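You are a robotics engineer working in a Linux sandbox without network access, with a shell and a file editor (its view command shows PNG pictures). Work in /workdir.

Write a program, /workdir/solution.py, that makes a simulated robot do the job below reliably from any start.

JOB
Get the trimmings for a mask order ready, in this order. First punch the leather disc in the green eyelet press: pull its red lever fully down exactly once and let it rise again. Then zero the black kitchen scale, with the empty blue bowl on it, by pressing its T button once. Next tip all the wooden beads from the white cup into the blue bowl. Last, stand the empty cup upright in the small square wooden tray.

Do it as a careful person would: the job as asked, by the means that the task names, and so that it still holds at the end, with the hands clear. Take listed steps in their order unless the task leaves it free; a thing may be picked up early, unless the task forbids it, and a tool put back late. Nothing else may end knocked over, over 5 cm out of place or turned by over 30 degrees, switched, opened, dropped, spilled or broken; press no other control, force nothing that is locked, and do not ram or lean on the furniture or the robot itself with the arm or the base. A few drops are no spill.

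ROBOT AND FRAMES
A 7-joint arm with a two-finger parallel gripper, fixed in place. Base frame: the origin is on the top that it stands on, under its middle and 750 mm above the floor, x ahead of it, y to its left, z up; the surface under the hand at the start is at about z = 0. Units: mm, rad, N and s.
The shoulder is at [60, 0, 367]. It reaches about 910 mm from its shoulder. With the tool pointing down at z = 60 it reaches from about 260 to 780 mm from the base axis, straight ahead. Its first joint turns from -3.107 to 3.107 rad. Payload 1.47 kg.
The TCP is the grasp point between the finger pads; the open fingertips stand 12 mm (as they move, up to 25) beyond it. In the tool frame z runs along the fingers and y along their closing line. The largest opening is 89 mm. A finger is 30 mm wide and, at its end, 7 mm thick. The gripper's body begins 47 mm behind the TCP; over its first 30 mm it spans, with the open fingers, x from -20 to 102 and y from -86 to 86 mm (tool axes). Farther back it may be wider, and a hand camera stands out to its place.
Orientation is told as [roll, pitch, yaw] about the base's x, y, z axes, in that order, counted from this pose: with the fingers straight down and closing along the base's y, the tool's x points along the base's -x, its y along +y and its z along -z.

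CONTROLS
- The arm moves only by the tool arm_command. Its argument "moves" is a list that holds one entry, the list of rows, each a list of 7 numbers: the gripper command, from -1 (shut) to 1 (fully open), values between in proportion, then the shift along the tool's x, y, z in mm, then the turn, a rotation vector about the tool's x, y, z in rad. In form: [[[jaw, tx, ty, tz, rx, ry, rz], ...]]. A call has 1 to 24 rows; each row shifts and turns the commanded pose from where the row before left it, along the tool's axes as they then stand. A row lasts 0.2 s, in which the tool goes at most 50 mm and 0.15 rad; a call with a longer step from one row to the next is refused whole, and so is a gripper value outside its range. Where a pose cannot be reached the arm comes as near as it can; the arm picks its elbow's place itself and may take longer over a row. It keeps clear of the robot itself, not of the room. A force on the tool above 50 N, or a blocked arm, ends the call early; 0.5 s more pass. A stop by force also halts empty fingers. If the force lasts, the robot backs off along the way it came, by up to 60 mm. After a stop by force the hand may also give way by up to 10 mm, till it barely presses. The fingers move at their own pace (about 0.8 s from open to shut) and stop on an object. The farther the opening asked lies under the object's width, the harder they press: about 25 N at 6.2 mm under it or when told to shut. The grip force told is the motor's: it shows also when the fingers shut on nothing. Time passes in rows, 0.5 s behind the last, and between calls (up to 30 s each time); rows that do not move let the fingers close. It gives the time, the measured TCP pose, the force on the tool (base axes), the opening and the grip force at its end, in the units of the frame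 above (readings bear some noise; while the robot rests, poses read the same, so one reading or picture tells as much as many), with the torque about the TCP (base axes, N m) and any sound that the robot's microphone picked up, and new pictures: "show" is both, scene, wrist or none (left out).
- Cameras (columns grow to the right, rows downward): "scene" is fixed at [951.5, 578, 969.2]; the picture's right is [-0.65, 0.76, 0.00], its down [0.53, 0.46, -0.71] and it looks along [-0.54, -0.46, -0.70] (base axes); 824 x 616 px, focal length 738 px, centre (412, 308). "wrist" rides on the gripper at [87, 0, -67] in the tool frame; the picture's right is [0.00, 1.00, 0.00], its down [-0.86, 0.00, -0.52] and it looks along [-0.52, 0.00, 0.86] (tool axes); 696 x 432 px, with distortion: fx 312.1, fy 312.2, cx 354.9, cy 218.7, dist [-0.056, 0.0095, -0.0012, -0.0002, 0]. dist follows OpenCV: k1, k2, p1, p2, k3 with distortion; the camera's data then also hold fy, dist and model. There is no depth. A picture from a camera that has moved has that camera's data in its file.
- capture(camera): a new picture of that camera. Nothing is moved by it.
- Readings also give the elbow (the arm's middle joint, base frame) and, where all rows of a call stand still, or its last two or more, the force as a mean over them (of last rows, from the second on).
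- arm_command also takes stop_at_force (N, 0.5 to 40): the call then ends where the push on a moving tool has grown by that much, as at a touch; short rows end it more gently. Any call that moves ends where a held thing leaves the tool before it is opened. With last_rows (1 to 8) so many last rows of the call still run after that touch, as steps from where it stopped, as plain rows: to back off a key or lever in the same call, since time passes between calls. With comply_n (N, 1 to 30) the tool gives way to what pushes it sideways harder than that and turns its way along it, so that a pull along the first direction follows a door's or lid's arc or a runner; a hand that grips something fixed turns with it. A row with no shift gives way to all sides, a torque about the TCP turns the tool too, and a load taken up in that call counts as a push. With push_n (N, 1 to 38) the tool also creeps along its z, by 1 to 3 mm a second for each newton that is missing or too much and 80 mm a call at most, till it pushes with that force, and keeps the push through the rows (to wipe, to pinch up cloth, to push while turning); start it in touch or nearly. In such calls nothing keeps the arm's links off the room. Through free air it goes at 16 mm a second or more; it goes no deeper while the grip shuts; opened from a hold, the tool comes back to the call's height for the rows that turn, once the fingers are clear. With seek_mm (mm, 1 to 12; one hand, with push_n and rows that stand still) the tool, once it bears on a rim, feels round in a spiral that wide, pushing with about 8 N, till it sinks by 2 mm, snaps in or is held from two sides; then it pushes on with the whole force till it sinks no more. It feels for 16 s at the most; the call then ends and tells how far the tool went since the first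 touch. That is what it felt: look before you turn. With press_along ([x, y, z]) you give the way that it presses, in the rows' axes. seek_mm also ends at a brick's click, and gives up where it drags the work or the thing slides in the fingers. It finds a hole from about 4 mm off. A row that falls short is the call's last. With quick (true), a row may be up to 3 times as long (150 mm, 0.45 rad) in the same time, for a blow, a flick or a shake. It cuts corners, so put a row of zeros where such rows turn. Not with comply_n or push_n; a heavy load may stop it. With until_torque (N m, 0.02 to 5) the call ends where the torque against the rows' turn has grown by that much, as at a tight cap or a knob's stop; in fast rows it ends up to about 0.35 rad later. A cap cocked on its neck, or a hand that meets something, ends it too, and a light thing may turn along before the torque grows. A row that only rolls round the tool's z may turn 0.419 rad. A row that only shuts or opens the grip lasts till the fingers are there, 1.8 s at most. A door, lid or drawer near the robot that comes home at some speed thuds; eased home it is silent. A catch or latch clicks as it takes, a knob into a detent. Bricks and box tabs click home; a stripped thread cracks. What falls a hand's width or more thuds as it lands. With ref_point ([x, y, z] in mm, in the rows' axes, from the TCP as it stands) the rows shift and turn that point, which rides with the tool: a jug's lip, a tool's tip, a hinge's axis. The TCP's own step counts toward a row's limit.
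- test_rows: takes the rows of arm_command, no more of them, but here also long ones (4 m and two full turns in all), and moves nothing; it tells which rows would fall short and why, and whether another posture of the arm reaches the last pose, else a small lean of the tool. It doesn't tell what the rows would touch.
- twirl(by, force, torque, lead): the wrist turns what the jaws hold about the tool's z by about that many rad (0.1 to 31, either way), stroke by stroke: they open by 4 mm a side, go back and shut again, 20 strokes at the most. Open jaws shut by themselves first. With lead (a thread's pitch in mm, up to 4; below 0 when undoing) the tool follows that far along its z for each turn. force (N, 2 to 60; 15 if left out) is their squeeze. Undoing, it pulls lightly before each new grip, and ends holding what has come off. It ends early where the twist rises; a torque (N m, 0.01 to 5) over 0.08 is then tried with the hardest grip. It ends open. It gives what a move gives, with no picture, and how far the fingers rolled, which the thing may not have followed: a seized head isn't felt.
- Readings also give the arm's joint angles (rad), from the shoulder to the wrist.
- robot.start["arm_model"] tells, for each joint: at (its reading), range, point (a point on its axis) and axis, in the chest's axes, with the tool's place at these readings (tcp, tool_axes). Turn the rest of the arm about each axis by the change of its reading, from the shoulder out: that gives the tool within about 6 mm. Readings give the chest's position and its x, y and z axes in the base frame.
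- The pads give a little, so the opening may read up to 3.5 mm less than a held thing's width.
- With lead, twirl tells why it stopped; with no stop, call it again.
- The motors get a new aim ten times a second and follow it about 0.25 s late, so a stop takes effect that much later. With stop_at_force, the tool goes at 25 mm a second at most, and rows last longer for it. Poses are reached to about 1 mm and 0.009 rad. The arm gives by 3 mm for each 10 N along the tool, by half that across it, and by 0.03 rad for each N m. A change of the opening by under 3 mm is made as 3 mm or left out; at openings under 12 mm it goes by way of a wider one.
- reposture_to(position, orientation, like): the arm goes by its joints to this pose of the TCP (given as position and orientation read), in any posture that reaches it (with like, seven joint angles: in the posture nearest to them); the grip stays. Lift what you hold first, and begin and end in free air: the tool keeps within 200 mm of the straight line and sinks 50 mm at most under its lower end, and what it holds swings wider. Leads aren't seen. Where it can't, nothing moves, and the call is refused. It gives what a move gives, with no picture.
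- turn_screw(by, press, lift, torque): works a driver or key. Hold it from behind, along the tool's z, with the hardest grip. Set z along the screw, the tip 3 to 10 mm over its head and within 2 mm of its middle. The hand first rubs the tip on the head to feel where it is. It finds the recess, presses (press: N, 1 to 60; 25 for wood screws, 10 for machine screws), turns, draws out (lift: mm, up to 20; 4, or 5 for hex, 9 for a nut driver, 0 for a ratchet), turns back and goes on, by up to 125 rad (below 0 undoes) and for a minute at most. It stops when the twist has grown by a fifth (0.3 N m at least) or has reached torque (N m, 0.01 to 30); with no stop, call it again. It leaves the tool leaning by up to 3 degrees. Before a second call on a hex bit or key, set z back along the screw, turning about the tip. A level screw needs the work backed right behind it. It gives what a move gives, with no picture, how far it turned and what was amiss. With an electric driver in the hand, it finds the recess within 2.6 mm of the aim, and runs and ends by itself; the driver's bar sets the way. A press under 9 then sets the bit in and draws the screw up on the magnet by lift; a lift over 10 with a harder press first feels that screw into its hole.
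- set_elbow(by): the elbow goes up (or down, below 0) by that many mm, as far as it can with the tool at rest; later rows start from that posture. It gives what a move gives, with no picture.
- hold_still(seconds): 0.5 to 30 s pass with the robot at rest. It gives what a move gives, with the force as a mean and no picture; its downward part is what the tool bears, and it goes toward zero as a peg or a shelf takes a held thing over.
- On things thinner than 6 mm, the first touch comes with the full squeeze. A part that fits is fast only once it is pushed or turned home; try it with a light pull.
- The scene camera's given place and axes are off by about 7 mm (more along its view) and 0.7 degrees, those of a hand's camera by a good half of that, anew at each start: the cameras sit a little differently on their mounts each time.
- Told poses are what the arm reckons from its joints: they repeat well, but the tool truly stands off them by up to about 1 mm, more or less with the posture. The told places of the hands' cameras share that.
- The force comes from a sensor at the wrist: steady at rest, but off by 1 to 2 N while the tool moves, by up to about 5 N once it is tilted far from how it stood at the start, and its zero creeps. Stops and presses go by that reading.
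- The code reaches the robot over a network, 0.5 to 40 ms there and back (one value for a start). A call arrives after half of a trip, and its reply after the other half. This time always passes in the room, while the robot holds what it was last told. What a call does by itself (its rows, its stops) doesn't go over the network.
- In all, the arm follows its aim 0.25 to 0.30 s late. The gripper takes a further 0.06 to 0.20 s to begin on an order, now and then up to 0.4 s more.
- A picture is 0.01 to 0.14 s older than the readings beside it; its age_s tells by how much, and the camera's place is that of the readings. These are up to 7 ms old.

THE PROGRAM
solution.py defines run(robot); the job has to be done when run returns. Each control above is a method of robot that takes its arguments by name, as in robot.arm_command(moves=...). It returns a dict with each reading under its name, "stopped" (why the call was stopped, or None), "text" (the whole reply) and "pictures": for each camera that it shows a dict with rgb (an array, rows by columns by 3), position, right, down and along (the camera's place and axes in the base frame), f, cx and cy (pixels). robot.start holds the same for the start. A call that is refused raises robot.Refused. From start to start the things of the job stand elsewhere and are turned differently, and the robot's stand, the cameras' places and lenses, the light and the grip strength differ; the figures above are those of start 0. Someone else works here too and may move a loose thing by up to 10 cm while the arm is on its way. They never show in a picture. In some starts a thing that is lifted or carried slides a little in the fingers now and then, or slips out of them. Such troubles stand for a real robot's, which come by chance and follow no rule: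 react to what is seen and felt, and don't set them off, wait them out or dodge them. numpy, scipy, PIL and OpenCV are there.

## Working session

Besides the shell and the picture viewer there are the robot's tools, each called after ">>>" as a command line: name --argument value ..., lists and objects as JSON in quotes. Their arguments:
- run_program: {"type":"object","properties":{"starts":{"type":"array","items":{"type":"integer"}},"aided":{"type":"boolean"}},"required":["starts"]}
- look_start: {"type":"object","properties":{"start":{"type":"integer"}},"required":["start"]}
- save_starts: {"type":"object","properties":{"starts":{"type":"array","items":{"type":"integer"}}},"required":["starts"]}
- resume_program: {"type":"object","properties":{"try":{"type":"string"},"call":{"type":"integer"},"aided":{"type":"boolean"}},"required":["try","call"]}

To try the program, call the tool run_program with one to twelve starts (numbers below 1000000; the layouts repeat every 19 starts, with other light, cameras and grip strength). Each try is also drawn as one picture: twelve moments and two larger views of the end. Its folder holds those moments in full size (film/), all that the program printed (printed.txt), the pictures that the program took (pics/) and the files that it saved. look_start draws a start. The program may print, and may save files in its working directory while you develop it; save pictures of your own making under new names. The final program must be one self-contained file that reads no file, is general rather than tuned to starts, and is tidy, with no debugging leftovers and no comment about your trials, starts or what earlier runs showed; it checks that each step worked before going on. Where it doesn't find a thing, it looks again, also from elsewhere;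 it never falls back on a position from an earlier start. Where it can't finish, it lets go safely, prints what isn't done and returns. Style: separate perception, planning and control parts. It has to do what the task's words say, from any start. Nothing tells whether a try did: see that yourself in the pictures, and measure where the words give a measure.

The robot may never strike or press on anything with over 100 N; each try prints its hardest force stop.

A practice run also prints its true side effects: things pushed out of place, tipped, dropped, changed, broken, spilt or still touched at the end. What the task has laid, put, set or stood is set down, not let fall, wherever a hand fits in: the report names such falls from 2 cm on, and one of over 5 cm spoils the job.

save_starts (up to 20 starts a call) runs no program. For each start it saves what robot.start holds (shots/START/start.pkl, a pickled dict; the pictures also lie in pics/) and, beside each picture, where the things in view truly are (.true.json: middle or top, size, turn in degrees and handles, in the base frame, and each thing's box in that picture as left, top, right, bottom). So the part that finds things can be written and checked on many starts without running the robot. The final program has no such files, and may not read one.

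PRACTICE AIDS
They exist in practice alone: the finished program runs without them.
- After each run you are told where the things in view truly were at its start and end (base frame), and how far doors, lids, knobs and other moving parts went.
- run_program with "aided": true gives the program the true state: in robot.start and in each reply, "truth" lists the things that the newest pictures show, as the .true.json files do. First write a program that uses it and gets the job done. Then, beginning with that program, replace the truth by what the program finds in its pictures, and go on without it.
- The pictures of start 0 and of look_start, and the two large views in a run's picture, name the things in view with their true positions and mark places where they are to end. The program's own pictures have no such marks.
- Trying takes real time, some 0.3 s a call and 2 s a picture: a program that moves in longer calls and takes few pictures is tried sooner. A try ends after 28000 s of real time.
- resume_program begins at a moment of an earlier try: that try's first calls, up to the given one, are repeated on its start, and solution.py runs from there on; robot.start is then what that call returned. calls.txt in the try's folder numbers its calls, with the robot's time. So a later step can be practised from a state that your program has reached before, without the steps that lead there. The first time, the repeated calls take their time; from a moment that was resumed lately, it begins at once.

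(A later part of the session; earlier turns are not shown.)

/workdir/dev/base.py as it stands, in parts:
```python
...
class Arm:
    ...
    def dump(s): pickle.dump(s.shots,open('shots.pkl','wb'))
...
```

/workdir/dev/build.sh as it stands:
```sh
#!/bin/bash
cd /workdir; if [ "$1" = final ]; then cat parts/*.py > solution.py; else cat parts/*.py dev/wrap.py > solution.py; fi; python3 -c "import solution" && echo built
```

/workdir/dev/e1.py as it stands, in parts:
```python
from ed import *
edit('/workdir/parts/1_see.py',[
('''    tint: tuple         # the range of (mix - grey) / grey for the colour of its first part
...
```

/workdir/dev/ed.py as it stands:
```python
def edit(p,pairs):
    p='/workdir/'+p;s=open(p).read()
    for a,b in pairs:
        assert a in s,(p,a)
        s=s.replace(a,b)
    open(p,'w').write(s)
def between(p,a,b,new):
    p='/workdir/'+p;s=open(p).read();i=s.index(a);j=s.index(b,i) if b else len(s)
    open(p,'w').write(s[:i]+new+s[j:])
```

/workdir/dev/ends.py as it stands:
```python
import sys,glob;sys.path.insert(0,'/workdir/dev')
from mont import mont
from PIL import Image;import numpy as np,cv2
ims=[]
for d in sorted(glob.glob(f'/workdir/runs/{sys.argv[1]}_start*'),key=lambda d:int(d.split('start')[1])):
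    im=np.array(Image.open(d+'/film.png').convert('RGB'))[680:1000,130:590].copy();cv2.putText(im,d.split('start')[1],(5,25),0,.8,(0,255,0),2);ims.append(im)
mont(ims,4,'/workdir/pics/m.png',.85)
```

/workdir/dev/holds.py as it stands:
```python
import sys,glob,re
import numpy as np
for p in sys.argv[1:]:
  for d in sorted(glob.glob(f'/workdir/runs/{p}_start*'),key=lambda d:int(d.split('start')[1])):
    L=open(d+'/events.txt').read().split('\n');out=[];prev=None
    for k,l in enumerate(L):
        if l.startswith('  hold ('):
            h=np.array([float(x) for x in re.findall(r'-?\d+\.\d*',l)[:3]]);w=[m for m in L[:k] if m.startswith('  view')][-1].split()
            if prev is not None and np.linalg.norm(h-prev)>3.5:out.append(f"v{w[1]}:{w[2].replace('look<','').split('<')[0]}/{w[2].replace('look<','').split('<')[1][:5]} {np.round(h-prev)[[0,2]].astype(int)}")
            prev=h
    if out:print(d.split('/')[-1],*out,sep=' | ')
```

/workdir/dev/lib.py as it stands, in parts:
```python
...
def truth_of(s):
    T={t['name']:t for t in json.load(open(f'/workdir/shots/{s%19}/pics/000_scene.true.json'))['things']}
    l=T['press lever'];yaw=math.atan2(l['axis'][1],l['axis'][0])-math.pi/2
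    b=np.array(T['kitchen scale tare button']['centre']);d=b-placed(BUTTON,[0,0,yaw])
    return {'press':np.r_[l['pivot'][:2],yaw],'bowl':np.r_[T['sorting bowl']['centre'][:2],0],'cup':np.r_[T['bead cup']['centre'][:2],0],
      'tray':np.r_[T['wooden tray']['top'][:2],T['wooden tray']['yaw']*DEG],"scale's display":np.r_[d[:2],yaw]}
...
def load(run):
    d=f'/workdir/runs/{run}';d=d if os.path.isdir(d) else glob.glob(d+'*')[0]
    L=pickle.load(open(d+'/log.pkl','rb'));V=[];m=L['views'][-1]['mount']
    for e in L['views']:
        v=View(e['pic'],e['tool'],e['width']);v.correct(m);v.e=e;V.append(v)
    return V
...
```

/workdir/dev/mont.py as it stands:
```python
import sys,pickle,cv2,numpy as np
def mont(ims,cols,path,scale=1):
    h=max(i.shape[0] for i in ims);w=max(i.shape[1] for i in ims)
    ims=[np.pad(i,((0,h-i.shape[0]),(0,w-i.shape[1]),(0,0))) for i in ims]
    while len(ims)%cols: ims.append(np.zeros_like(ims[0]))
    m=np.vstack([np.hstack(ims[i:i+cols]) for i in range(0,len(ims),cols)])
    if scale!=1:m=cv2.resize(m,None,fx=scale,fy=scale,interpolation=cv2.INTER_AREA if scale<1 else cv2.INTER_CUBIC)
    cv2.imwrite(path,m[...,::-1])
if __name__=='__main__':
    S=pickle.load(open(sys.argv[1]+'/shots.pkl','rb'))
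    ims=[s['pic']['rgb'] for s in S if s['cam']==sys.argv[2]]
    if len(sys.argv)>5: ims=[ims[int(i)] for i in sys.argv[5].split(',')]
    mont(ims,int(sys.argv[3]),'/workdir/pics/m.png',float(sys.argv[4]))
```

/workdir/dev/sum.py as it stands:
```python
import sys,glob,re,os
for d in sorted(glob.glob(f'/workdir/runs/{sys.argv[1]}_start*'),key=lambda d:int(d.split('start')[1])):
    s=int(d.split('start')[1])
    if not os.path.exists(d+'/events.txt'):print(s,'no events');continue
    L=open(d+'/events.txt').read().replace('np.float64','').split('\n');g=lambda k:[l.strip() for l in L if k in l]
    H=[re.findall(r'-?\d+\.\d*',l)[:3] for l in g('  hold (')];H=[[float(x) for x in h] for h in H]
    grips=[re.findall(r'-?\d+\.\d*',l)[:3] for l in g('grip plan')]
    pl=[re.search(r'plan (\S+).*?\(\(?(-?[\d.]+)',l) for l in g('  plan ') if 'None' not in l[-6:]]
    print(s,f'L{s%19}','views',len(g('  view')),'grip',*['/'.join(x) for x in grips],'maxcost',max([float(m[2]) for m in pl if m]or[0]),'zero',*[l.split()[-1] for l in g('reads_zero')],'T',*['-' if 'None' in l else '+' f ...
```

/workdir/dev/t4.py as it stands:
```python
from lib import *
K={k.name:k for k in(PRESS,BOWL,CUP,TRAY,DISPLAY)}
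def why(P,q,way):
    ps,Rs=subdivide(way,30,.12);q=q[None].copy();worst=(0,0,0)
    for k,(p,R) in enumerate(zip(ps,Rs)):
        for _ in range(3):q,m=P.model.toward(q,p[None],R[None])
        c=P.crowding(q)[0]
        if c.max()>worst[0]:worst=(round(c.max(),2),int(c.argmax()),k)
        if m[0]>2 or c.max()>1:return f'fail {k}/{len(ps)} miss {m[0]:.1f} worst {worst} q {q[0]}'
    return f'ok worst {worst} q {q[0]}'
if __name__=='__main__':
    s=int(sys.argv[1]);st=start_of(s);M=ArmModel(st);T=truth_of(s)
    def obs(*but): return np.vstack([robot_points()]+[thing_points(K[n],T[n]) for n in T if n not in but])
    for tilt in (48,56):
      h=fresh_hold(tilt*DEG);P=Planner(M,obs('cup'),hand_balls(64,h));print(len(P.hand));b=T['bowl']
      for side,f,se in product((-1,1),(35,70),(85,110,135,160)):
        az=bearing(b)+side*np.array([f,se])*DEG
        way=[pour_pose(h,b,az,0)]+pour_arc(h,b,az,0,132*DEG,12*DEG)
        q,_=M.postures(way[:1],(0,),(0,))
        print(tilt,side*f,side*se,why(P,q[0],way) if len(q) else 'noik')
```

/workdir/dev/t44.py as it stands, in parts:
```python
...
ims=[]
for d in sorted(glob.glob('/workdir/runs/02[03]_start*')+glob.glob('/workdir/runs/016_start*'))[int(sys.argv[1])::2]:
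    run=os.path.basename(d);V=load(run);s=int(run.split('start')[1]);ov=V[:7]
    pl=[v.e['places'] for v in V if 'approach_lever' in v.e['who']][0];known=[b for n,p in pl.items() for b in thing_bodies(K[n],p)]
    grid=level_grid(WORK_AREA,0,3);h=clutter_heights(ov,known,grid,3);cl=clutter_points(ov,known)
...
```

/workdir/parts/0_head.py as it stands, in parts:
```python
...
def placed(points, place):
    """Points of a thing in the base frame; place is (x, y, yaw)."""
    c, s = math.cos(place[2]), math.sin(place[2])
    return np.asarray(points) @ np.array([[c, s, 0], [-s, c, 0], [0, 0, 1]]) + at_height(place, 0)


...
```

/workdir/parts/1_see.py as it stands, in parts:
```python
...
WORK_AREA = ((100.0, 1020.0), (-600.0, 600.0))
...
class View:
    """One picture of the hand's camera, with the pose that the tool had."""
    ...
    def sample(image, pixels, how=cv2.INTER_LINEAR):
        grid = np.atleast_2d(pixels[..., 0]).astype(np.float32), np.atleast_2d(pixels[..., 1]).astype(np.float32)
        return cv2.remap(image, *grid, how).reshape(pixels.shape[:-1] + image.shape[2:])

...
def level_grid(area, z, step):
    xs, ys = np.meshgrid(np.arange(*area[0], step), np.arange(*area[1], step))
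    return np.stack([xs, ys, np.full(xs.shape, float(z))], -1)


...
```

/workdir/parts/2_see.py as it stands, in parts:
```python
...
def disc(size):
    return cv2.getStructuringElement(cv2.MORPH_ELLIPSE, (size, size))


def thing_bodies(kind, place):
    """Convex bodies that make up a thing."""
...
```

```bash
cd /workdir/dev; sed -i "s#'/workdir/parts/#'parts/#" e1.py; python3 e1.py; sed -n '/def edge_agreement/,$p' ../parts/2_see.py | tail -15
(OMP_NUM_THREADS=1 python3 -W ignore t44.py 0 > o0 &  OMP_NUM_THREADS=1 python3 -W ignore t44.py 1 > o1; wait); cat o0 o1
```

```text
    for view in views:
        behind = view.origin + (grid - view.origin) * (view.origin[2] / (view.origin[2] - heights))[..., None]
        raised &= view.sample(table, (behind - grid[0, 0])[..., :2] / step) <= most
    return heights * cv2.morphologyEx(raised.astype(np.uint8), cv2.MORPH_OPEN, disc(3))


def clutter_points(views, known):
    """Points that fill what stands on the table besides the known bodies; tall things get a margin."""
    step = 3
    grid = level_grid(WORK_AREA, 0, step)
    heights, points = clutter_heights(views, known, grid, step), []
    for z in range(12, 91, 6):
        filled = cv2.dilate((heights >= z).astype(np.uint8), disc(7 if z >= 60 else 1))
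        points.append(grid[::2, ::2][filled[::2, ::2] > 0] + UP * (z + 4))
    return np.vstack(points)
016_start108 13 [ 0.8  0.3 -0.8] (np.float64(0.43), array([75., 48.]))
016_start110 15 [ 1.6  0.4 -0.2] (np.float64(0.49), array([90., 56.]))
016_start112 17 [ 1.5 -0.7 -0.4] (np.float64(1.09), array([ 0., 48.]))
016_start114 0 [-0.2 -0.5 -0.6] (np.float64(0.53), array([120.,  56.]))
016_start120 6 [-0.2  0.2 -0.4] (np.float64(0.54), array([135.,  56.]))
020_start120 6 [-0.2  0.2 -0.5] (np.float64(0.54), array([135.,  56.]))
020_start201 11 [ 0.3 -0.1 -0.1] (np.float64(1.1), array([45., 56.]))
020_start203 13 [-0.1 -0.1 -0.6] (np.float64(0.46), array([75., 48.]))
020_start205 15 [ 0.5  0.5 -1. ] (np.float64(0.49), array([90., 56.]))
020_start207 17 [ 1.  -1.4 -0.7] (np.float64(1.1), array([ 0., 48.]))
020_start209 0 [ 0.1  0.4 -0.7] (np.float64(0.53), array([120.,  56.]))
023_start287 2 [ 2.9 -0.3  0.1] (np.float64(0.49), array([150.,  56.]))
023_start289 4 [ 1.8 -0.3 -0.8] (np.float64(0.52), array([105.,  56.]))
023_start292 7 [-1.1  0.6 -0.9] (np.float64(0.57), array([165.,  56.]))
023_start294 9 [-0.1  0.5 -0.5] (np.float64(0.49), array([150.,  56.]))
023_start298 13 [ 0.2 -1.7 -0.8] (np.float64(0.47), array([75., 48.]))
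016_start109 14 [-0.4  0.2 -0.3] (np.float64(0.39), array([105.,  56.]))
016_start111 16 [ 1.3  1.2 -0.8] (np.float64(0.48), array([105.,  56.]))
016_start113 18 [ 0.8  0.1 -0.6] (np.float64(0.5), array([150.,  56.]))
016_start115 1 [-0.  -1.9 -0.6] (np.float64(0.49), array([120.,  56.]))
016_start26 7 [ 0.7  0.9 -1. ] (np.float64(0.62), array([165.,  56.]))
020_start200 10 [-0.1  0.9 -0.9] (np.float64(0.5), array([135.,  56.]))
020_start202 12 [-0.1  0.2 -0.9] (np.float64(0.4), array([135.,  56.]))
020_start204 14 [ 2.3  0.7 -0.8] (np.float64(0.39), array([105.,  56.]))
020_start206 16 [-0.6 -0.6 -0.4] (np.float64(0.48), array([105.,  56.]))
020_start208 18 [-1.   1.3 -0.6] (np.float64(0.5), array([150.,  56.]))
020_start210 1 [-1.  -0.5 -0.7] (np.float64(0.49), array([120.,  56.]))
023_start288 3 [ 0.4  0.9 -0.7] (np.float64(0.35), array([120.,  56.]))
023_start290 5 [-0.4 -0.2 -0.1] (np.float64(0.49), array([150.,  56.]))
023_start293 8 [ 0.2  0.2 -0. ] (np.float64(0.68), array([105.,  56.]))
023_start296 11 [2.7 0.3 0.6] (np.float64(1.02), array([45., 56.]))
023_start302 17 [ 0.6 -0.2 -0.3] (np.float64(1.11), array([ 0., 48.]))
```

View /workdir/pics/m0.png

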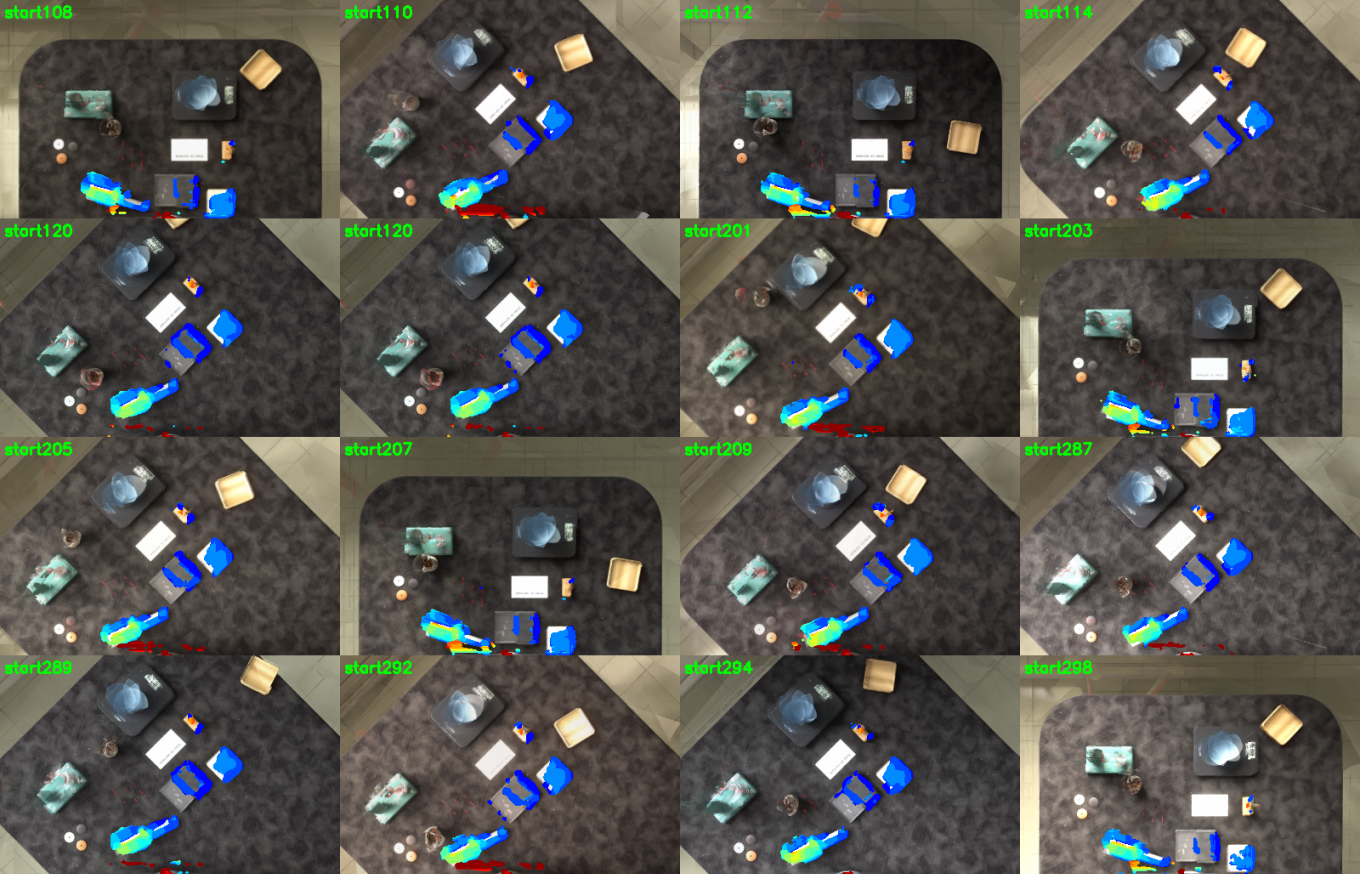

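```bash
cd /workdir/dev; python3 - <<'E'
import json
for t in json.load(open('/workdir/shots/13/pics/000_scene.true.json'))['things']:print({k:v for k,v in t.items() if k in('name','centre','top','size','yaw')})
E
cat > t45.py <<'E'
from t4 import *
out={}
for d in sorted(glob.glob('/workdir/runs/02[03]_start*')+glob.glob('/workdir/runs/01[16]_start*'))[int(sys.argv[1])::2]:
    run=os.path.basename(d);V=load(run);s=int(run.split('start')[1]);ov=V[:7]
    pl=[v.e['places'] for v in V if 'approach_lever' in v.e['who']][0];known=[b for n,p in pl.items() for b in thing_bodies(K[n],p)]
    grid=level_grid(WORK_AREA,0,3);out[run]=(edge_agreement(ov,known,grid,np.arange(0,91,6)),[v.origin for v in ov])
pickle.dump(out,open(f'/tmp/ag{sys.argv[1]}.pkl','wb'))
E
(OMP_NUM_THREADS=1 python3 -W ignore t45.py 0 &  OMP_NUM_THREADS=1 python3 -W ignore t45.py 1 ; wait)
```

```text
{'name': 'press lever', 'centre': [500.0, 254.0, 224.0]}
{'name': 'kitchen scale tare button', 'centre': [585.0, -206.0, 19.0]}
{'name': 'bead cup', 'centre': [419.0, 196.0, 30.0], 'size': [66.0, 64.0, 60.0], 'yaw': -52.0}
{'name': 'sorting bowl', 'centre': [530.0, -102.0, 41.0], 'size': [110.0, 107.0, 46.0], 'yaw': 0.0}
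{'name': 'wooden tray', 'top': [620.0, -317.0, 4.0], 'size': [92.0, 92.0], 'yaw': -43.0}Traceback (most recent call last):
  File "/workdir/dev/t45.py", line 5, in <module>
    pl=[v.e['places'] for v in V if 'approach_lever' in v.e['who']][0];known=[b for n,p in pl.items() for b in thing_bodies(K[n],p)]
       ~~~~~~~~~~~~~~~~~~~~~~~~~~~~~~~~~~~~~~~~~~~~~~~~~~~~~~~~~~~~^^^
IndexError: list index out of range
```

```bash
cd /workdir/dev; sed -i 's/01\[16\]_start/016_start/' t45.py; (OMP_NUM_THREADS=1 python3 -W ignore t45.py 0 &  OMP_NUM_THREADS=1 python3 -W ignore t45.py 1 ; wait)
cat > t46.py <<'E'
from t4 import *
A={**pickle.load(open('/tmp/ag0.pkl','rb')),**pickle.load(open('/tmp/ag1.pkl','rb'))}
grid=level_grid(WORK_AREA,0,3);levels=np.arange(0,91,6)
def variants(ag,origins):
    table,most,heights=ag[:2].max(0),ag.max(0),levels[ag.argmax(0)]
    raised=most>np.maximum(table+.15,.4)
    t=np.array([View.sample(table,((o+(grid-o)*(o[2]/(o[2]-heights))[...,None])-grid[0,0])[...,:2]/3) for o in origins])
    op=lambda m:heights*cv2.morphologyEx(m.astype(np.uint8),cv2.MORPH_OPEN,disc(3))
    return {'old':op(raised),'n1':op(raised&((t>most).sum(0)<1)),'n2':op(raised&((t>most).sum(0)<2)),'n3':op(raised&((t>most).sum(0)<3)),
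      'n1+.1':op(raised&((t>most+.1).sum(0)<1)),'n1+.2':op(raised&((t>most+.2).sum(0)<1)),'n2+.1':op(raised&((t>most+.1).sum(0)<2)),'med':op(raised&(np.median(t,0)<most-.1))}
res={};acc=[]
for run,(ag,o) in A.items():
    s=int(run.split('start')[1]);D=truth_of(s)["scale's display"]
    loc=level_grid(((-700,250),(-500,250)),0,3);w=placed(loc,D)
    res[run]={k:View.sample(h.astype(np.float32),(w-grid[0,0])[...,:2]/3,cv2.INTER_NEAREST) for k,h in variants(ag,o).items()}
old=np.array([r['old'] for r in res.values()]);freq=(old>=12).mean(0)
cv2.imwrite('/workdir/pics/m.png',cv2.resize(np.hstack([cv2.applyColorMap((freq*255).astype(np.uint8),cv2.COLORMAP_JET),cv2.applyColorMap((np.percentile(old,75,axis=0)*2.8).astype(np.uint8),cv2.COLORMAP_JET)]),None,fx=2,fy=2))
true=cv2.dilate((freq>.3).astype(np.uint8),disc(11))>0
m=np.percentile(old,75,axis=0)*(loc[...,1]>-300)*(loc[...,0]>-60);i=np.unravel_index(cv2.GaussianBlur(m,(0,0),2).argmax(),m.shape);st=loc[i];print(st)
near=np.hypot(*(loc[...,:2]-st[:2]).transpose(2,0,1))<25
for k in res[run]:
    print(k,'stamp',sorted(int(r[k][near].max()) for r in res.values()))
    f=[int(((r[k]>=24)&~true&(loc[...,1]>-300)).sum()) for r in res.values()];print('    false',sum(f),sum(x>0 for x in f))
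E
python3 t46.py
```

```text
[  -1. -185.    0.]
old stamp [72, 72, 72, 72, 72, 72, 72, 72, 72, 72, 72, 72, 72, 72, 72, 72, 72, 72, 72, 72, 72, 72, 72, 72, 72, 78, 78, 78, 78, 78, 78, 78]
    false 321 17
n1 stamp [12, 12, 72, 72, 72, 72, 72, 72, 72, 72, 72, 72, 72, 72, 72, 72, 72, 72, 72, 72, 72, 72, 72, 72, 72, 72, 72, 72, 72, 72, 72, 78]
    false 39 4
n2 stamp [72, 72, 72, 72, 72, 72, 72, 72, 72, 72, 72, 72, 72, 72, 72, 72, 72, 72, 72, 72, 72, 72, 72, 72, 72, 78, 78, 78, 78, 78, 78, 78]
    false 78 8
n3 stamp [72, 72, 72, 72, 72, 72, 72, 72, 72, 72, 72, 72, 72, 72, 72, 72, 72, 72, 72, 72, 72, 72, 72, 72, 72, 78, 78, 78, 78, 78, 78, 78]
    false 84 8
n1+.1 stamp [72, 72, 72, 72, 72, 72, 72, 72, 72, 72, 72, 72, 72, 72, 72, 72, 72, 72, 72, 72, 72, 72, 72, 72, 72, 78, 78, 78, 78, 78, 78, 78]
    false 58 6
n1+.2 stamp [72, 72, 72, 72, 72, 72, 72, 72, 72, 72, 72, 72, 72, 72, 72, 72, 72, 72, 72, 72, 72, 72, 72, 72, 72, 78, 78, 78, 78, 78, 78, 78]
    false 82 6
n2+.1 stamp [72, 72, 72, 72, 72, 72, 72, 72, 72, 72, 72, 72, 72, 72, 72, 72, 72, 72, 72, 72, 72, 72, 72, 72, 72, 78, 78, 78, 78, 78, 78, 78]
    false 87 8
med stamp [72, 72, 72, 72, 72, 72, 72, 72, 72, 72, 72, 72, 72, 72, 72, 72, 72, 72, 72, 72, 72, 72, 72, 72, 72, 78, 78, 78, 78, 78, 78, 78]
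    false 89 9
```

View /workdir/pics/m.png

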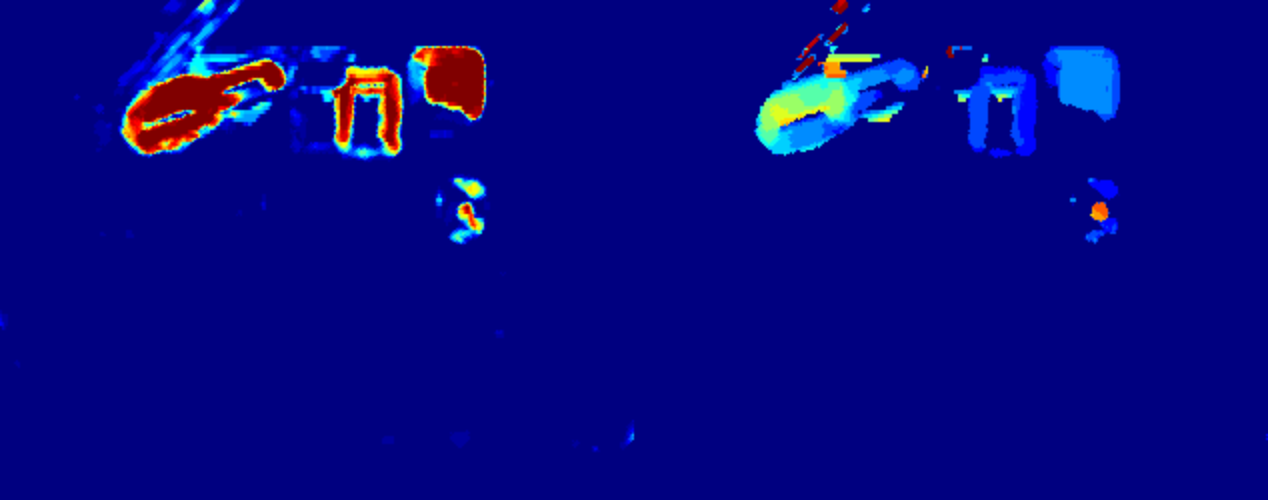

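```bash
cd /workdir/dev; python3 - <<'E'
from ed import *
edit('parts/2_see.py',[("[..., :2] / step) <= most\n","[..., :2] / step) < most + 0.1\n")])
E
./build.sh; awk 'length>120' ../parts/*.py
```

```text
built
```

>>> run_program --starts '[302,321,340,317,336,287,315,311,330,344]'

```text
start 302: the program ran to its end; ended at 197 s after 113 calls; force stops 0; side effects: none; picture: runs/024_start302/film.png
truly, at the start (base frame, mm): press lever middle [500.0, 254.0, 224.0], turned to -0.0 degrees (shut 0.0, open 65.0); kitchen scale tare button middle [585.0, -206.0, 19.0], slid to -0.0 (shut 0.0, open 2.0); bead cup middle [421.0, 280.0, 30.0], turned 90.0 degrees; sorting bowl middle [530.0, -102.0, 41.0], turned 0.0 degrees; wooden tray top [385.0, -400.0, 4.0], turned 171.0 degrees; press ram middle [500.0, 240.0, 109.0], slid to -0.0 (shut 0.0, open 24.0)
truly, at the end (base frame, mm): press lever middle [500.0, 254.0, 224.0], turned to -0.0 degrees (shut 0.0, open 65.0); kitchen scale tare button middle [585.0, -206.0, 19.0], slid to -0.0 (shut 0.0, open 2.0); bead cup middle [387.0, -398.0, 34.0], turned -21.0 degrees; sorting bowl middle [530.0, -102.0, 41.0], turned 0.0 degrees; wooden tray top [385.0, -400.0, 4.0], turned 171.0 degrees
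truly, parts that move: press lever turns from 0 (shut) to 65 (open) degrees: -0 at the start, -0 to 65 on the way, -0 at the end; kitchen scale tare button slides from 0 (shut) to 2 (open) mm: -0 at the start, -0 to 1.6 on the way, -0 at the end; press ram slides from 0 (shut) to 24 (open) mm: -0 at the start, -0 to 23.5 on the way, -0 at the end; roll of sticky tape turns from 0 (shut) to 360 (open) degrees: 0 at the start, 0 to 0 on the way, 0 at the end; zero key slides from 0 (shut) to 2 (open) mm: -0 at the start, -0 to -0 on the way, -0 at the end; count key slides from 0 (shut) to 2 (open) mm: -0 at the start, -0 to -0 on the way, -0 at the end

start 321: the program ran to its end; ended at 193 s after 111 calls; force stops 0; side effects: none; picture: runs/024_start321/film.png
truly, at the start (base frame, mm): press lever middle [500.0, 254.0, 224.0], turned to -0.0 degrees (shut 0.0, open 65.0); kitchen scale tare button middle [585.0, -206.0, 19.0], slid to -0.0 (shut 0.0, open 2.0); bead cup middle [421.0, 280.0, 30.0], turned 90.0 degrees; sorting bowl middle [530.0, -102.0, 41.0], turned 0.0 degrees; wooden tray top [385.0, -400.0, 4.0], turned 171.0 degrees
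truly, at the end (base frame, mm): press lever middle [500.0, 254.0, 224.0], turned to -0.0 degrees (shut 0.0, open 65.0); kitchen scale tare button middle [585.0, -206.0, 19.0], slid to -0.0 (shut 0.0, open 2.0); bead cup middle [383.0, -399.0, 34.0], turned -21.0 degrees; sorting bowl middle [530.0, -102.0, 41.0], turned 0.0 degrees; wooden tray top [385.0, -400.0, 4.0], turned 171.0 degrees
truly, parts that move: press lever turns from 0 (shut) to 65 (open) degrees: -0 at the start, -0 to 65 on the way, -0 at the end; kitchen scale tare button slides from 0 (shut) to 2 (open) mm: -0 at the start, -0 to 1.5 on the way, -0 at the end; press ram slides from 0 (shut) to 24 (open) mm: -0 at the start, -0 to 23.5 on the way, -0 at the end; roll of sticky tape turns from 0 (shut) to 360 (open) degrees: 0 at the start, 0 to 0 on the way, 0 at the end; zero key slides from 0 (shut) to 2 (open) mm: -0 at the start, -0 to -0 on the way, -0 at the end; count key slides from 0 (shut) to 2 (open) mm: -0 at the start, -0 to -0 on the way, -0 at the end

start 340: the program ran to its end; ended at 200 s after 112 calls; force stops 0; side effects: none; picture: runs/024_start340/film.png
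truly, at the start (base frame, mm): press lever middle [500.0, 254.0, 224.0], turned to -0.0 degrees (shut 0.0, open 65.0); kitchen scale tare button middle [585.0, -206.0, 19.0], slid to -0.0 (shut 0.0, open 2.0); bead cup middle [421.0, 280.0, 30.0], turned 90.0 degrees; sorting bowl middle [530.0, -102.0, 41.0], turned 0.0 degrees; wooden tray top [385.0, -400.0, 4.0], turned 171.0 degrees; press ram middle [500.0, 240.0, 109.0], slid to -0.0 (shut 0.0, open 24.0)
truly, at the end (base frame, mm): press lever middle [500.0, 254.0, 224.0], turned to -0.0 degrees (shut 0.0, open 65.0); kitchen scale tare button middle [585.0, -206.0, 19.0], slid to -0.0 (shut 0.0, open 2.0); bead cup middle [390.0, -396.0, 34.0], turned -20.0 degrees; sorting bowl middle [530.0, -102.0, 41.0], turned 0.0 degrees; wooden tray top [385.0, -400.0, 4.0], turned 171.0 degrees
truly, parts that move: press lever turns from 0 (shut) to 65 (open) degrees: -0 at the start, -0 to 65 on the way, -0 at the end; kitchen scale tare button slides from 0 (shut) to 2 (open) mm: -0 at the start, -0 to 1.4 on the way, -0 at the end; press ram slides from 0 (shut) to 24 (open) mm: -0 at the start, -0 to 23.5 on the way, -0 at the end; roll of sticky tape turns from 0 (shut) to 360 (open) degrees: 0 at the start, 0 to 0 on the way, 0 at the end; zero key slides from 0 (shut) to 2 (open) mm: -0 at the start, -0 to -0 on the way, -0 at the end; count key slides from 0 (shut) to 2 (open) mm: -0 at the start, -0 to -0 on the way, -0 at the end

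start 317: the program ran to its end; ended at 194 s after 110 calls; force stops 0; side effects: none; picture: runs/024_start317/film.png
truly, at the start (base frame, mm): press lever middle [500.0, 254.0, 224.0], turned to -0.0 degrees (shut 0.0, open 65.0); kitchen scale tare button middle [585.0, -206.0, 19.0], slid to -0.0 (shut 0.0, open 2.0); bead cup middle [419.0, 196.0, 30.0], turned -52.0 degrees; sorting bowl middle [530.0, -102.0, 41.0], turned 0.0 degrees; wooden tray top [620.0, -317.0, 4.0], turned -43.0 degrees
truly, at the end (base frame, mm): press lever middle [500.0, 254.0, 224.0], turned to -0.0 degrees (shut 0.0, open 65.0); kitchen scale tare button middle [585.0, -206.0, 19.0], slid to -0.0 (shut 0.0, open 2.0); bead cup middle [619.0, -319.0, 34.0], turned -112.0 degrees; sorting bowl middle [530.0, -102.0, 41.0], turned 0.0 degrees; wooden tray top [620.0, -317.0, 4.0], turned -43.0 degrees
truly, parts that move: press lever turns from 0 (shut) to 65 (open) degrees: -0 at the start, -0 to 65 on the way, -0 at the end; kitchen scale tare button slides from 0 (shut) to 2 (open) mm: -0 at the start, -0 to 1.5 on the way, -0 at the end; press ram slides from 0 (shut) to 24 (open) mm: -0 at the start, -0 to 23.5 on the way, -0 at the end; roll of sticky tape turns from 0 (shut) to 360 (open) degrees: 0 at the start, 0 to 0 on the way, 0 at the end; zero key slides from 0 (shut) to 2 (open) mm: -0 at the start, -0 to -0 on the way, -0 at the end; count key slides from 0 (shut) to 2 (open) mm: -0 at the start, -0 to -0 on the way, -0 at the end

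start 336: the program ran to its end; ended at 198 s after 111 calls; force stops 0; side effects: none; picture: runs/024_start336/film.png
truly, at the start (base frame, mm): press lever middle [500.0, 254.0, 224.0], turned to -0.0 degrees (shut 0.0, open 65.0); kitchen scale tare button middle [585.0, -206.0, 19.0], slid to -0.0 (shut 0.0, open 2.0); bead cup middle [419.0, 196.0, 30.0], turned -52.0 degrees; sorting bowl middle [530.0, -102.0, 41.0], turned 0.0 degrees; wooden tray top [620.0, -317.0, 4.0], turned -43.0 degrees
truly, at the end (base frame, mm): press lever middle [500.0, 254.0, 224.0], turned to -0.0 degrees (shut 0.0, open 65.0); kitchen scale tare button middle [585.0, -206.0, 19.0], slid to -0.0 (shut 0.0, open 2.0); bead cup middle [621.0, -318.0, 34.0], turned -111.0 degrees; sorting bowl middle [530.0, -102.0, 41.0], turned 0.0 degrees; wooden tray top [620.0, -317.0, 4.0], turned -43.0 degrees
truly, parts that move: press lever turns from 0 (shut) to 65 (open) degrees: -0 at the start, -0 to 65 on the way, -0 at the end; kitchen scale tare button slides from 0 (shut) to 2 (open) mm: -0 at the start, -0 to 1.6 on the way, -0 at the end; press ram slides from 0 (shut) to 24 (open) mm: -0 at the start, -0 to 23.5 on the way, -0 at the end; roll of sticky tape turns from 0 (shut) to 360 (open) degrees: 0 at the start, 0 to 0 on the way, 0 at the end; zero key slides from 0 (shut) to 2 (open) mm: -0 at the start, -0 to -0 on the way, -0 at the end; count key slides from 0 (shut) to 2 (open) mm: -0 at the start, -0 to -0 on the way, -0 at the end

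start 287: the program ran to its end; ended at 195 s after 104 calls; force stops 0; side effects: none; picture: runs/024_start287/film.png
truly, at the start (base frame, mm): press lever middle [386.0, 392.0, 224.0], turned to -0.0 degrees (shut 0.0, open 65.0); kitchen scale tare button middle [771.0, 127.0, 19.0], slid to -0.0 (shut 0.0, open 2.0); bead cup middle [350.0, 227.0, 30.0], turned -84.0 degrees; sorting bowl middle [659.0, 161.0, 41.0], turned 45.0 degrees; wooden tray top [827.0, -40.0, 4.0], turned 46.0 degrees
truly, at the end (base frame, mm): press lever middle [386.0, 392.0, 224.0], turned to -0.0 degrees (shut 0.0, open 65.0); kitchen scale tare button middle [771.0, 127.0, 19.0], slid to -0.0 (shut 0.0, open 2.0); bead cup middle [829.0, -35.0, 34.0], turned -177.0 degrees; sorting bowl middle [659.0, 161.0, 41.0], turned 45.0 degrees; wooden tray top [827.0, -40.0, 4.0], turned 46.0 degrees
truly, parts that move: press lever turns from 0 (shut) to 65 (open) degrees: -0 at the start, -0 to 65 on the way, -0 at the end; kitchen scale tare button slides from 0 (shut) to 2 (open) mm: -0 at the start, -0 to 1.4 on the way, -0 at the end; press ram slides from 0 (shut) to 24 (open) mm: -0 at the start, -0 to 23.5 on the way, -0 at the end; roll of sticky tape turns from 0 (shut) to 360 (open) degrees: 0 at the start, 0 to 0 on the way, 0 at the end; zero key slides from 0 (shut) to 2 (open) mm: -0 at the start, -0 to -0 on the way, -0 at the end; count key slides from 0 (shut) to 2 (open) mm: -0 at the start, -0 to -0 on the way, -0 at the end

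start 315: the program ran to its end; ended at 181 s after 102 calls; force stops 0; side effects: none; picture: runs/024_start315/film.png
truly, at the start (base frame, mm): press lever middle [386.0, 392.0, 224.0], turned to -0.0 degrees (shut 0.0, open 65.0); kitchen scale tare button middle [771.0, 127.0, 19.0], slid to -0.0 (shut 0.0, open 2.0); bead cup middle [585.0, 308.0, 30.0], turned 153.0 degrees; sorting bowl middle [659.0, 161.0, 41.0], turned 45.0 degrees; wooden tray top [870.0, -74.0, 4.0], turned -27.0 degrees
truly, at the end (base frame, mm): press lever middle [386.0, 392.0, 224.0], turned to -0.0 degrees (shut 0.0, open 65.0); kitchen scale tare button middle [771.0, 127.0, 19.0], slid to -0.0 (shut 0.0, open 2.0); bead cup middle [862.0, -80.0, 34.0], turned 131.0 degrees; sorting bowl middle [659.0, 161.0, 41.0], turned 45.0 degrees; wooden tray top [870.0, -74.0, 4.0], turned -27.0 degrees
truly, parts that move: press lever turns from 0 (shut) to 65 (open) degrees: -0 at the start, -0 to 65 on the way, -0 at the end; kitchen scale tare button slides from 0 (shut) to 2 (open) mm: -0 at the start, -0 to 1.4 on the way, -0 at the end; press ram slides from 0 (shut) to 24 (open) mm: -0 at the start, -0 to 23.5 on the way, -0 at the end; roll of sticky tape turns from 0 (shut) to 360 (open) degrees: 0 at the start, 0 to 0 on the way, 0 at the end; zero key slides from 0 (shut) to 2 (open) mm: -0 at the start, -0 to -0 on the way, -0 at the end; count key slides from 0 (shut) to 2 (open) mm: -0 at the start, -0 to -0 on the way, -0 at the end

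start 311: the program ran to its end; ended at 192 s after 106 calls; force stops 0; side effects: none; picture: runs/024_start311/film.png
truly, at the start (base frame, mm): press lever middle [386.0, 392.0, 224.0], turned to -0.0 degrees (shut 0.0, open 65.0); kitchen scale tare button middle [771.0, 126.0, 19.0], slid to -0.0 (shut 0.0, open 2.0); bead cup middle [238.0, 269.0, 30.0], turned 163.0 degrees; sorting bowl middle [659.0, 161.0, 41.0], turned 45.0 degrees; wooden tray top [612.0, -225.0, 4.0], turned -58.0 degrees
truly, at the end (base frame, mm): press lever middle [386.0, 392.0, 224.0], turned to -0.0 degrees (shut 0.0, open 65.0); kitchen scale tare button middle [771.0, 126.0, 19.0], slid to -0.0 (shut 0.0, open 2.0); bead cup middle [609.0, -228.0, 34.0], turned 51.0 degrees; sorting bowl middle [659.0, 161.0, 41.0], turned 45.0 degrees; wooden tray top [612.0, -225.0, 4.0], turned -58.0 degrees
truly, parts that move: press lever turns from 0 (shut) to 65 (open) degrees: -0 at the start, -0 to 65 on the way, -0 at the end; kitchen scale tare button slides from 0 (shut) to 2 (open) mm: -0 at the start, -0 to 1.3 on the way, -0 at the end; press ram slides from 0 (shut) to 24 (open) mm: -0 at the start, -0 to 23.5 on the way, -0 at the end; roll of sticky tape turns from 0 (shut) to 360 (open) degrees: 0 at the start, 0 to 0 on the way, 0 at the end; zero key slides from 0 (shut) to 2 (open) mm: -0 at the start, -0 to -0 on the way, -0 at the end; count key slides from 0 (shut) to 2 (open) mm: -0 at the start, -0 to -0 on the way, -0 at the end

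start 330: the program ran to its end; ended at 225 s after 133 calls; force stops 0; side effects: none; picture: runs/024_start330/film.png
truly, at the start (base frame, mm): press lever middle [386.0, 392.0, 224.0], turned to -0.0 degrees (shut 0.0, open 65.0); kitchen scale tare button middle [771.0, 126.0, 19.0], slid to -0.0 (shut 0.0, open 2.0); bead cup middle [238.0, 269.0, 30.0], turned 163.0 degrees; sorting bowl middle [659.0, 161.0, 41.0], turned 45.0 degrees; wooden tray top [612.0, -225.0, 4.0], turned -58.0 degrees
truly, at the end (base frame, mm): press lever middle [386.0, 392.0, 224.0], turned to -0.0 degrees (shut 0.0, open 65.0); kitchen scale tare button middle [771.0, 126.0, 19.0], slid to -0.0 (shut 0.0, open 2.0); bead cup middle [614.0, -225.0, 34.0], turned 50.0 degrees; sorting bowl middle [681.0, 135.0, 41.0], turned 48.0 degrees; wooden tray top [612.0, -225.0, 4.0], turned -58.0 degrees
truly, parts that move: press lever turns from 0 (shut) to 65 (open) degrees: -0 at the start, -0 to 65 on the way, -0 at the end; kitchen scale tare button slides from 0 (shut) to 2 (open) mm: -0 at the start, -0 to 1.6 on the way, -0 at the end; press ram slides from 0 (shut) to 24 (open) mm: -0 at the start, -0 to 23.5 on the way, -0 at the end; roll of sticky tape turns from 0 (shut) to 360 (open) degrees: 0 at the start, 0 to 0 on the way, 0 at the end; zero key slides from 0 (shut) to 2 (open) mm: -0 at the start, -0 to -0 on the way, -0 at the end; count key slides from 0 (shut) to 2 (open) mm: -0 at the start, -0 to -0 on the way, -0 at the end

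start 344: the program ran to its end; ended at 181 s after 104 calls; force stops 0; side effects: none; picture: runs/024_start344/film.png
truly, at the start (base frame, mm): press lever middle [386.0, 392.0, 224.0], turned to -0.0 degrees (shut 0.0, open 65.0); kitchen scale tare button middle [771.0, 126.0, 19.0], slid to -0.0 (shut 0.0, open 2.0); bead cup middle [350.0, 227.0, 30.0], turned -84.0 degrees; sorting bowl middle [659.0, 161.0, 41.0], turned 45.0 degrees; wooden tray top [827.0, -40.0, 4.0], turned 46.0 degrees
truly, at the end (base frame, mm): press lever middle [386.0, 392.0, 224.0], turned to -0.0 degrees (shut 0.0, open 65.0); kitchen scale tare button middle [771.0, 126.0, 19.0], slid to -0.0 (shut 0.0, open 2.0); bead cup middle [826.0, -42.0, 34.0], turned -176.0 degrees; sorting bowl middle [659.0, 161.0, 41.0], turned 45.0 degrees; wooden tray top [827.0, -40.0, 4.0], turned 46.0 degrees
truly, parts that move: press lever turns from 0 (shut) to 65 (open) degrees: -0 at the start, -0 to 65 on the way, -0 at the end; kitchen scale tare button slides from 0 (shut) to 2 (open) mm: -0 at the start, -0 to 1.4 on the way, -0 at the end; press ram slides from 0 (shut) to 24 (open) mm: -0 at the start, -0 to 23.5 on the way, -0 at the end; roll of sticky tape turns from 0 (shut) to 360 (open) degrees: 0 at the start, 0 to 0 on the way, 0 at the end; zero key slides from 0 (shut) to 2 (open) mm: -0 at the start, -0 to -0 on the way, -0 at the end; count key slides from 0 (shut) to 2 (open) mm: -0 at the start, -0 to -0 on the way, -0 at the end
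```

```bash
cd /workdir; python3 dev/sum.py 024 | cut -c1-200; python3 dev/holds.py 024 | cut -c1-220; python3 dev/ends.py 024; grep -E "view|note|SETBACK|button|reads|plan " runs/024_start330/events.txt | cut -c1-130 | sed -n 14,60p
```

```text
287 L2 views 28 grip 0.49/150./56. maxcost 0.92 zero True T + + beads F nohold 0 last [1.85, -1.08, 27.39]
302 L17 views 28 grip 1.1/0./48. maxcost 2.59 zero True T + + beads F nohold 0 last [4.07, -0.82, 27.57]
311 L7 views 28 grip 3.69/165./56. maxcost 1.47 zero True T + + beads F nohold 0 last [-0.27, -1.45, 33.17]
315 L11 views 28 grip 1.04/45./56. maxcost 1.17 zero True T + + beads F nohold 0 last [3.8, -0.17, 25.71]
317 L13 views 28 grip 0.46/75./48. maxcost 3.47 zero True T + + beads F nohold 0 last [3.19, -0.48, 27.36]
321 L17 views 28 grip 1.1/0./48. maxcost 2.74 zero True T + + beads F nohold 0 last [2.26, -1.32, 27.05]
330 L7 views 34 grip 0.54/165./56. maxcost 1.02 zero None True T + + + + beads F nohold 0 last [3.8, -1.21, 27.8]
336 L13 views 28 grip 0.5/75./48. maxcost 3.21 zero True T + + beads F nohold 0 last [4.39, -0.14, 27.92]
340 L17 views 28 grip 1.09/0./48. maxcost 2.59 zero True T + + beads F nohold 1 last [2.85, 0.13, 26.74]
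344 L2 views 28 grip 0.49/150./56. maxcost 0.98 zero True T + + beads F nohold 0 last [5.35, -0.12, 35.17]
024_start311 | v22:tip/empty [1 4]
024_start344 | v23:stand/with_ [1 4]
  view 7 look<look<approach_lever<pull_lever
  note press [375.87 402.46   5.48]
  view 8 look<look<pull_lever
  plan from_gate<approach_button<zero_scale 45 of 45 (np.float64(0.22), np.float64(10.010289301840706), array([ 0.05, -0.02,  0.08
  plan from_here<from_here<rise<take_posture<enter<approach_button<zero_scale 3 of 3 (np.float64(0.03), np.float64(0.0), None, arr
  move go<rise<take_posture<enter<approach_button<zero_scale t 83.2 p [407.5 325.4 498. ] q [ 0.53 -0.26  0.08  1.94  0.35  1.16 -
  move go<enter<approach_button<zero_scale t 86.5 p [642.8  81.1 240.6] q [ 0.2   0.26 -0.06  2.19  0.13  0.2  -0.15] F [-0.4, 0.0
  move go<sight_button<approach_button<zero_scale t 87.3 p [642.5  81.1 240.5] q [ 0.2   0.26 -0.06  2.19  0.13  0.2  -0.15] F [-0
  view 9 look<look<sight_button<approach_button<zero_scale
  note bowl [658.58 160.04  -0.03]
  button [770.16 125.32  21.  ]
  move go<sight_button<approach_button<zero_scale t 88.5 p [643.4  81.  140.9] q [ 0.12  0.5   0.04  2.19  0.18 -0.04 -0.21] F [-0
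  view 10 look<look<sight_button<approach_button<zero_scale
  note bowl [658.58 159.87  -0.02]
  button [769.8  124.97  21.  ]
  move go<button_is_clear<approach_button<zero_scale t 90.1 p [721.9 116.9 129.9] q [ 0.24  0.72 -0.05  1.82  0.17  0.11 -0.13] F 
  view 11 look<look<button_is_clear<approach_button<zero_scale
  note bowl [703.77  98.56  -0.01]
  plan from_gate<shift_bowl<approach_button<zero_scale 79 of 90 (np.float64(0.24), array([-41.3,  57.3]), array([ 0.48,  0.43,  0.
  plan from_here<from_here<rise<take_posture<enter<shift_bowl<approach_button<zero_scale 3 of 3 (np.float64(0.12), np.float64(0.0)
  move go<rise<take_posture<enter<shift_bowl<approach_button<zero_scale t 94.6 p [630.  102.  499.6] q [ 0.33 -0.02 -0.15  1.76 -0
  move go<enter<shift_bowl<approach_button<zero_scale t 100.0 p [686.3 191.1 145.1] q [ 0.45  0.89  0.02  1.32 -0.66  1.08  1.48] 
  view 12 look<look<shift_bowl<approach_button<zero_scale
  note bowl [703.35  99.08  -0.01]
  move go<shift_bowl<approach_button<zero_scale t 101.4 p [729.7 163.9 107.7] q [ 0.39  1.07  0.    1.1  -0.64  1.07  1.4 ] F [-0.
  move touch<shift_bowl<approach_button<zero_scale t 104.0 p [737.9 144.3  73.7] q [ 0.37  1.15 -0.02  1.07 -0.65  1.01  1.4 ] F [
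  move go<shift_bowl<approach_button<zero_scale t 108.7 p [712.  181.6  73.8] q [ 0.43  1.1  -0.01  1.14 -0.65  1.02  1.46] F [-0.
  move go<shift_bowl<approach_button<zero_scale t 111.5 p [685.1 190.9 143.4] q [ 0.46  0.89 -0.    1.32 -0.64  1.06  1.47] F [-0.
  view 13 look<look<shift_bowl<approach_button<zero_scale
  note bowl [680.58 135.32  -0.03]
  plan from_gate<approach_button<zero_scale 45 of 45 (np.float64(0.23), np.float64(10.010289301840706), array([ 0.05, -0.02,  0.08
  plan from_here<from_here<rise<take_posture<enter<approach_button<zero_scale 3 of 3 (np.float64(0.1), np.float64(0.0), None, arra
  move go<rise<take_posture<enter<approach_button<zero_scale t 115.7 p [615.3 170.  500.2] q [ 0.53  0.43  0.    1.07 -0.55  1.7  
  move go<enter<approach_button<zero_scale t 120.8 p [642.   80.  239.9] q [ 0.06  0.26  0.07  2.19  0.02  0.21 -0.06] F [-0.3, -0
  move go<sight_button<approach_button<zero_scale t 121.5 p [642.   80.  239.9] q [ 0.06  0.26  0.07  2.19  0.02  0.21 -0.06] F [-
  view 14 look<look<sight_button<approach_button<zero_scale
  note bowl [680.84 134.65  -0.01]
  button [770.51 124.97  21.  ]
  move go<sight_button<approach_button<zero_scale t 122.7 p [641.8  80.3 140.5] q [ 0.08  0.5   0.05  2.19  0.   -0.04 -0.06] F [-
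  view 15 look<look<sight_button<approach_button<zero_scale
  note bowl [680.76 134.47   0.02]
  button [770.15 124.61  21.  ]
  move go<button_is_clear<approach_button<zero_scale t 124.3 p [721.7 115.7 129.9] q [ 0.17  0.72  0.    1.82  0.01  0.11 -0.01] F
  view 16 look<look<button_is_clear<approach_button<zero_scale
  move go<press_button<zero_scale t 126.2 p [771.3 124.5  58.3] q [ 0.17  1.02  0.    1.5   0.    0.13 -0.01] F [-0.4, -0.1, 0.2] 
  move touch<press_button<zero_scale t 130.2 p [771.9 124.6  46.6] q [ 0.17  1.05  0.    1.48  0.    0.12 -0.01] F [-0.1, 0.0, 2.3
  move go<press_button<zero_scale t 133.0 p [641.6  81.2 139.5] q [ 0.08  0.51  0.05  2.19  0.   -0.04 -0.05] F [-0.3, -0.1, 0.1] 
```

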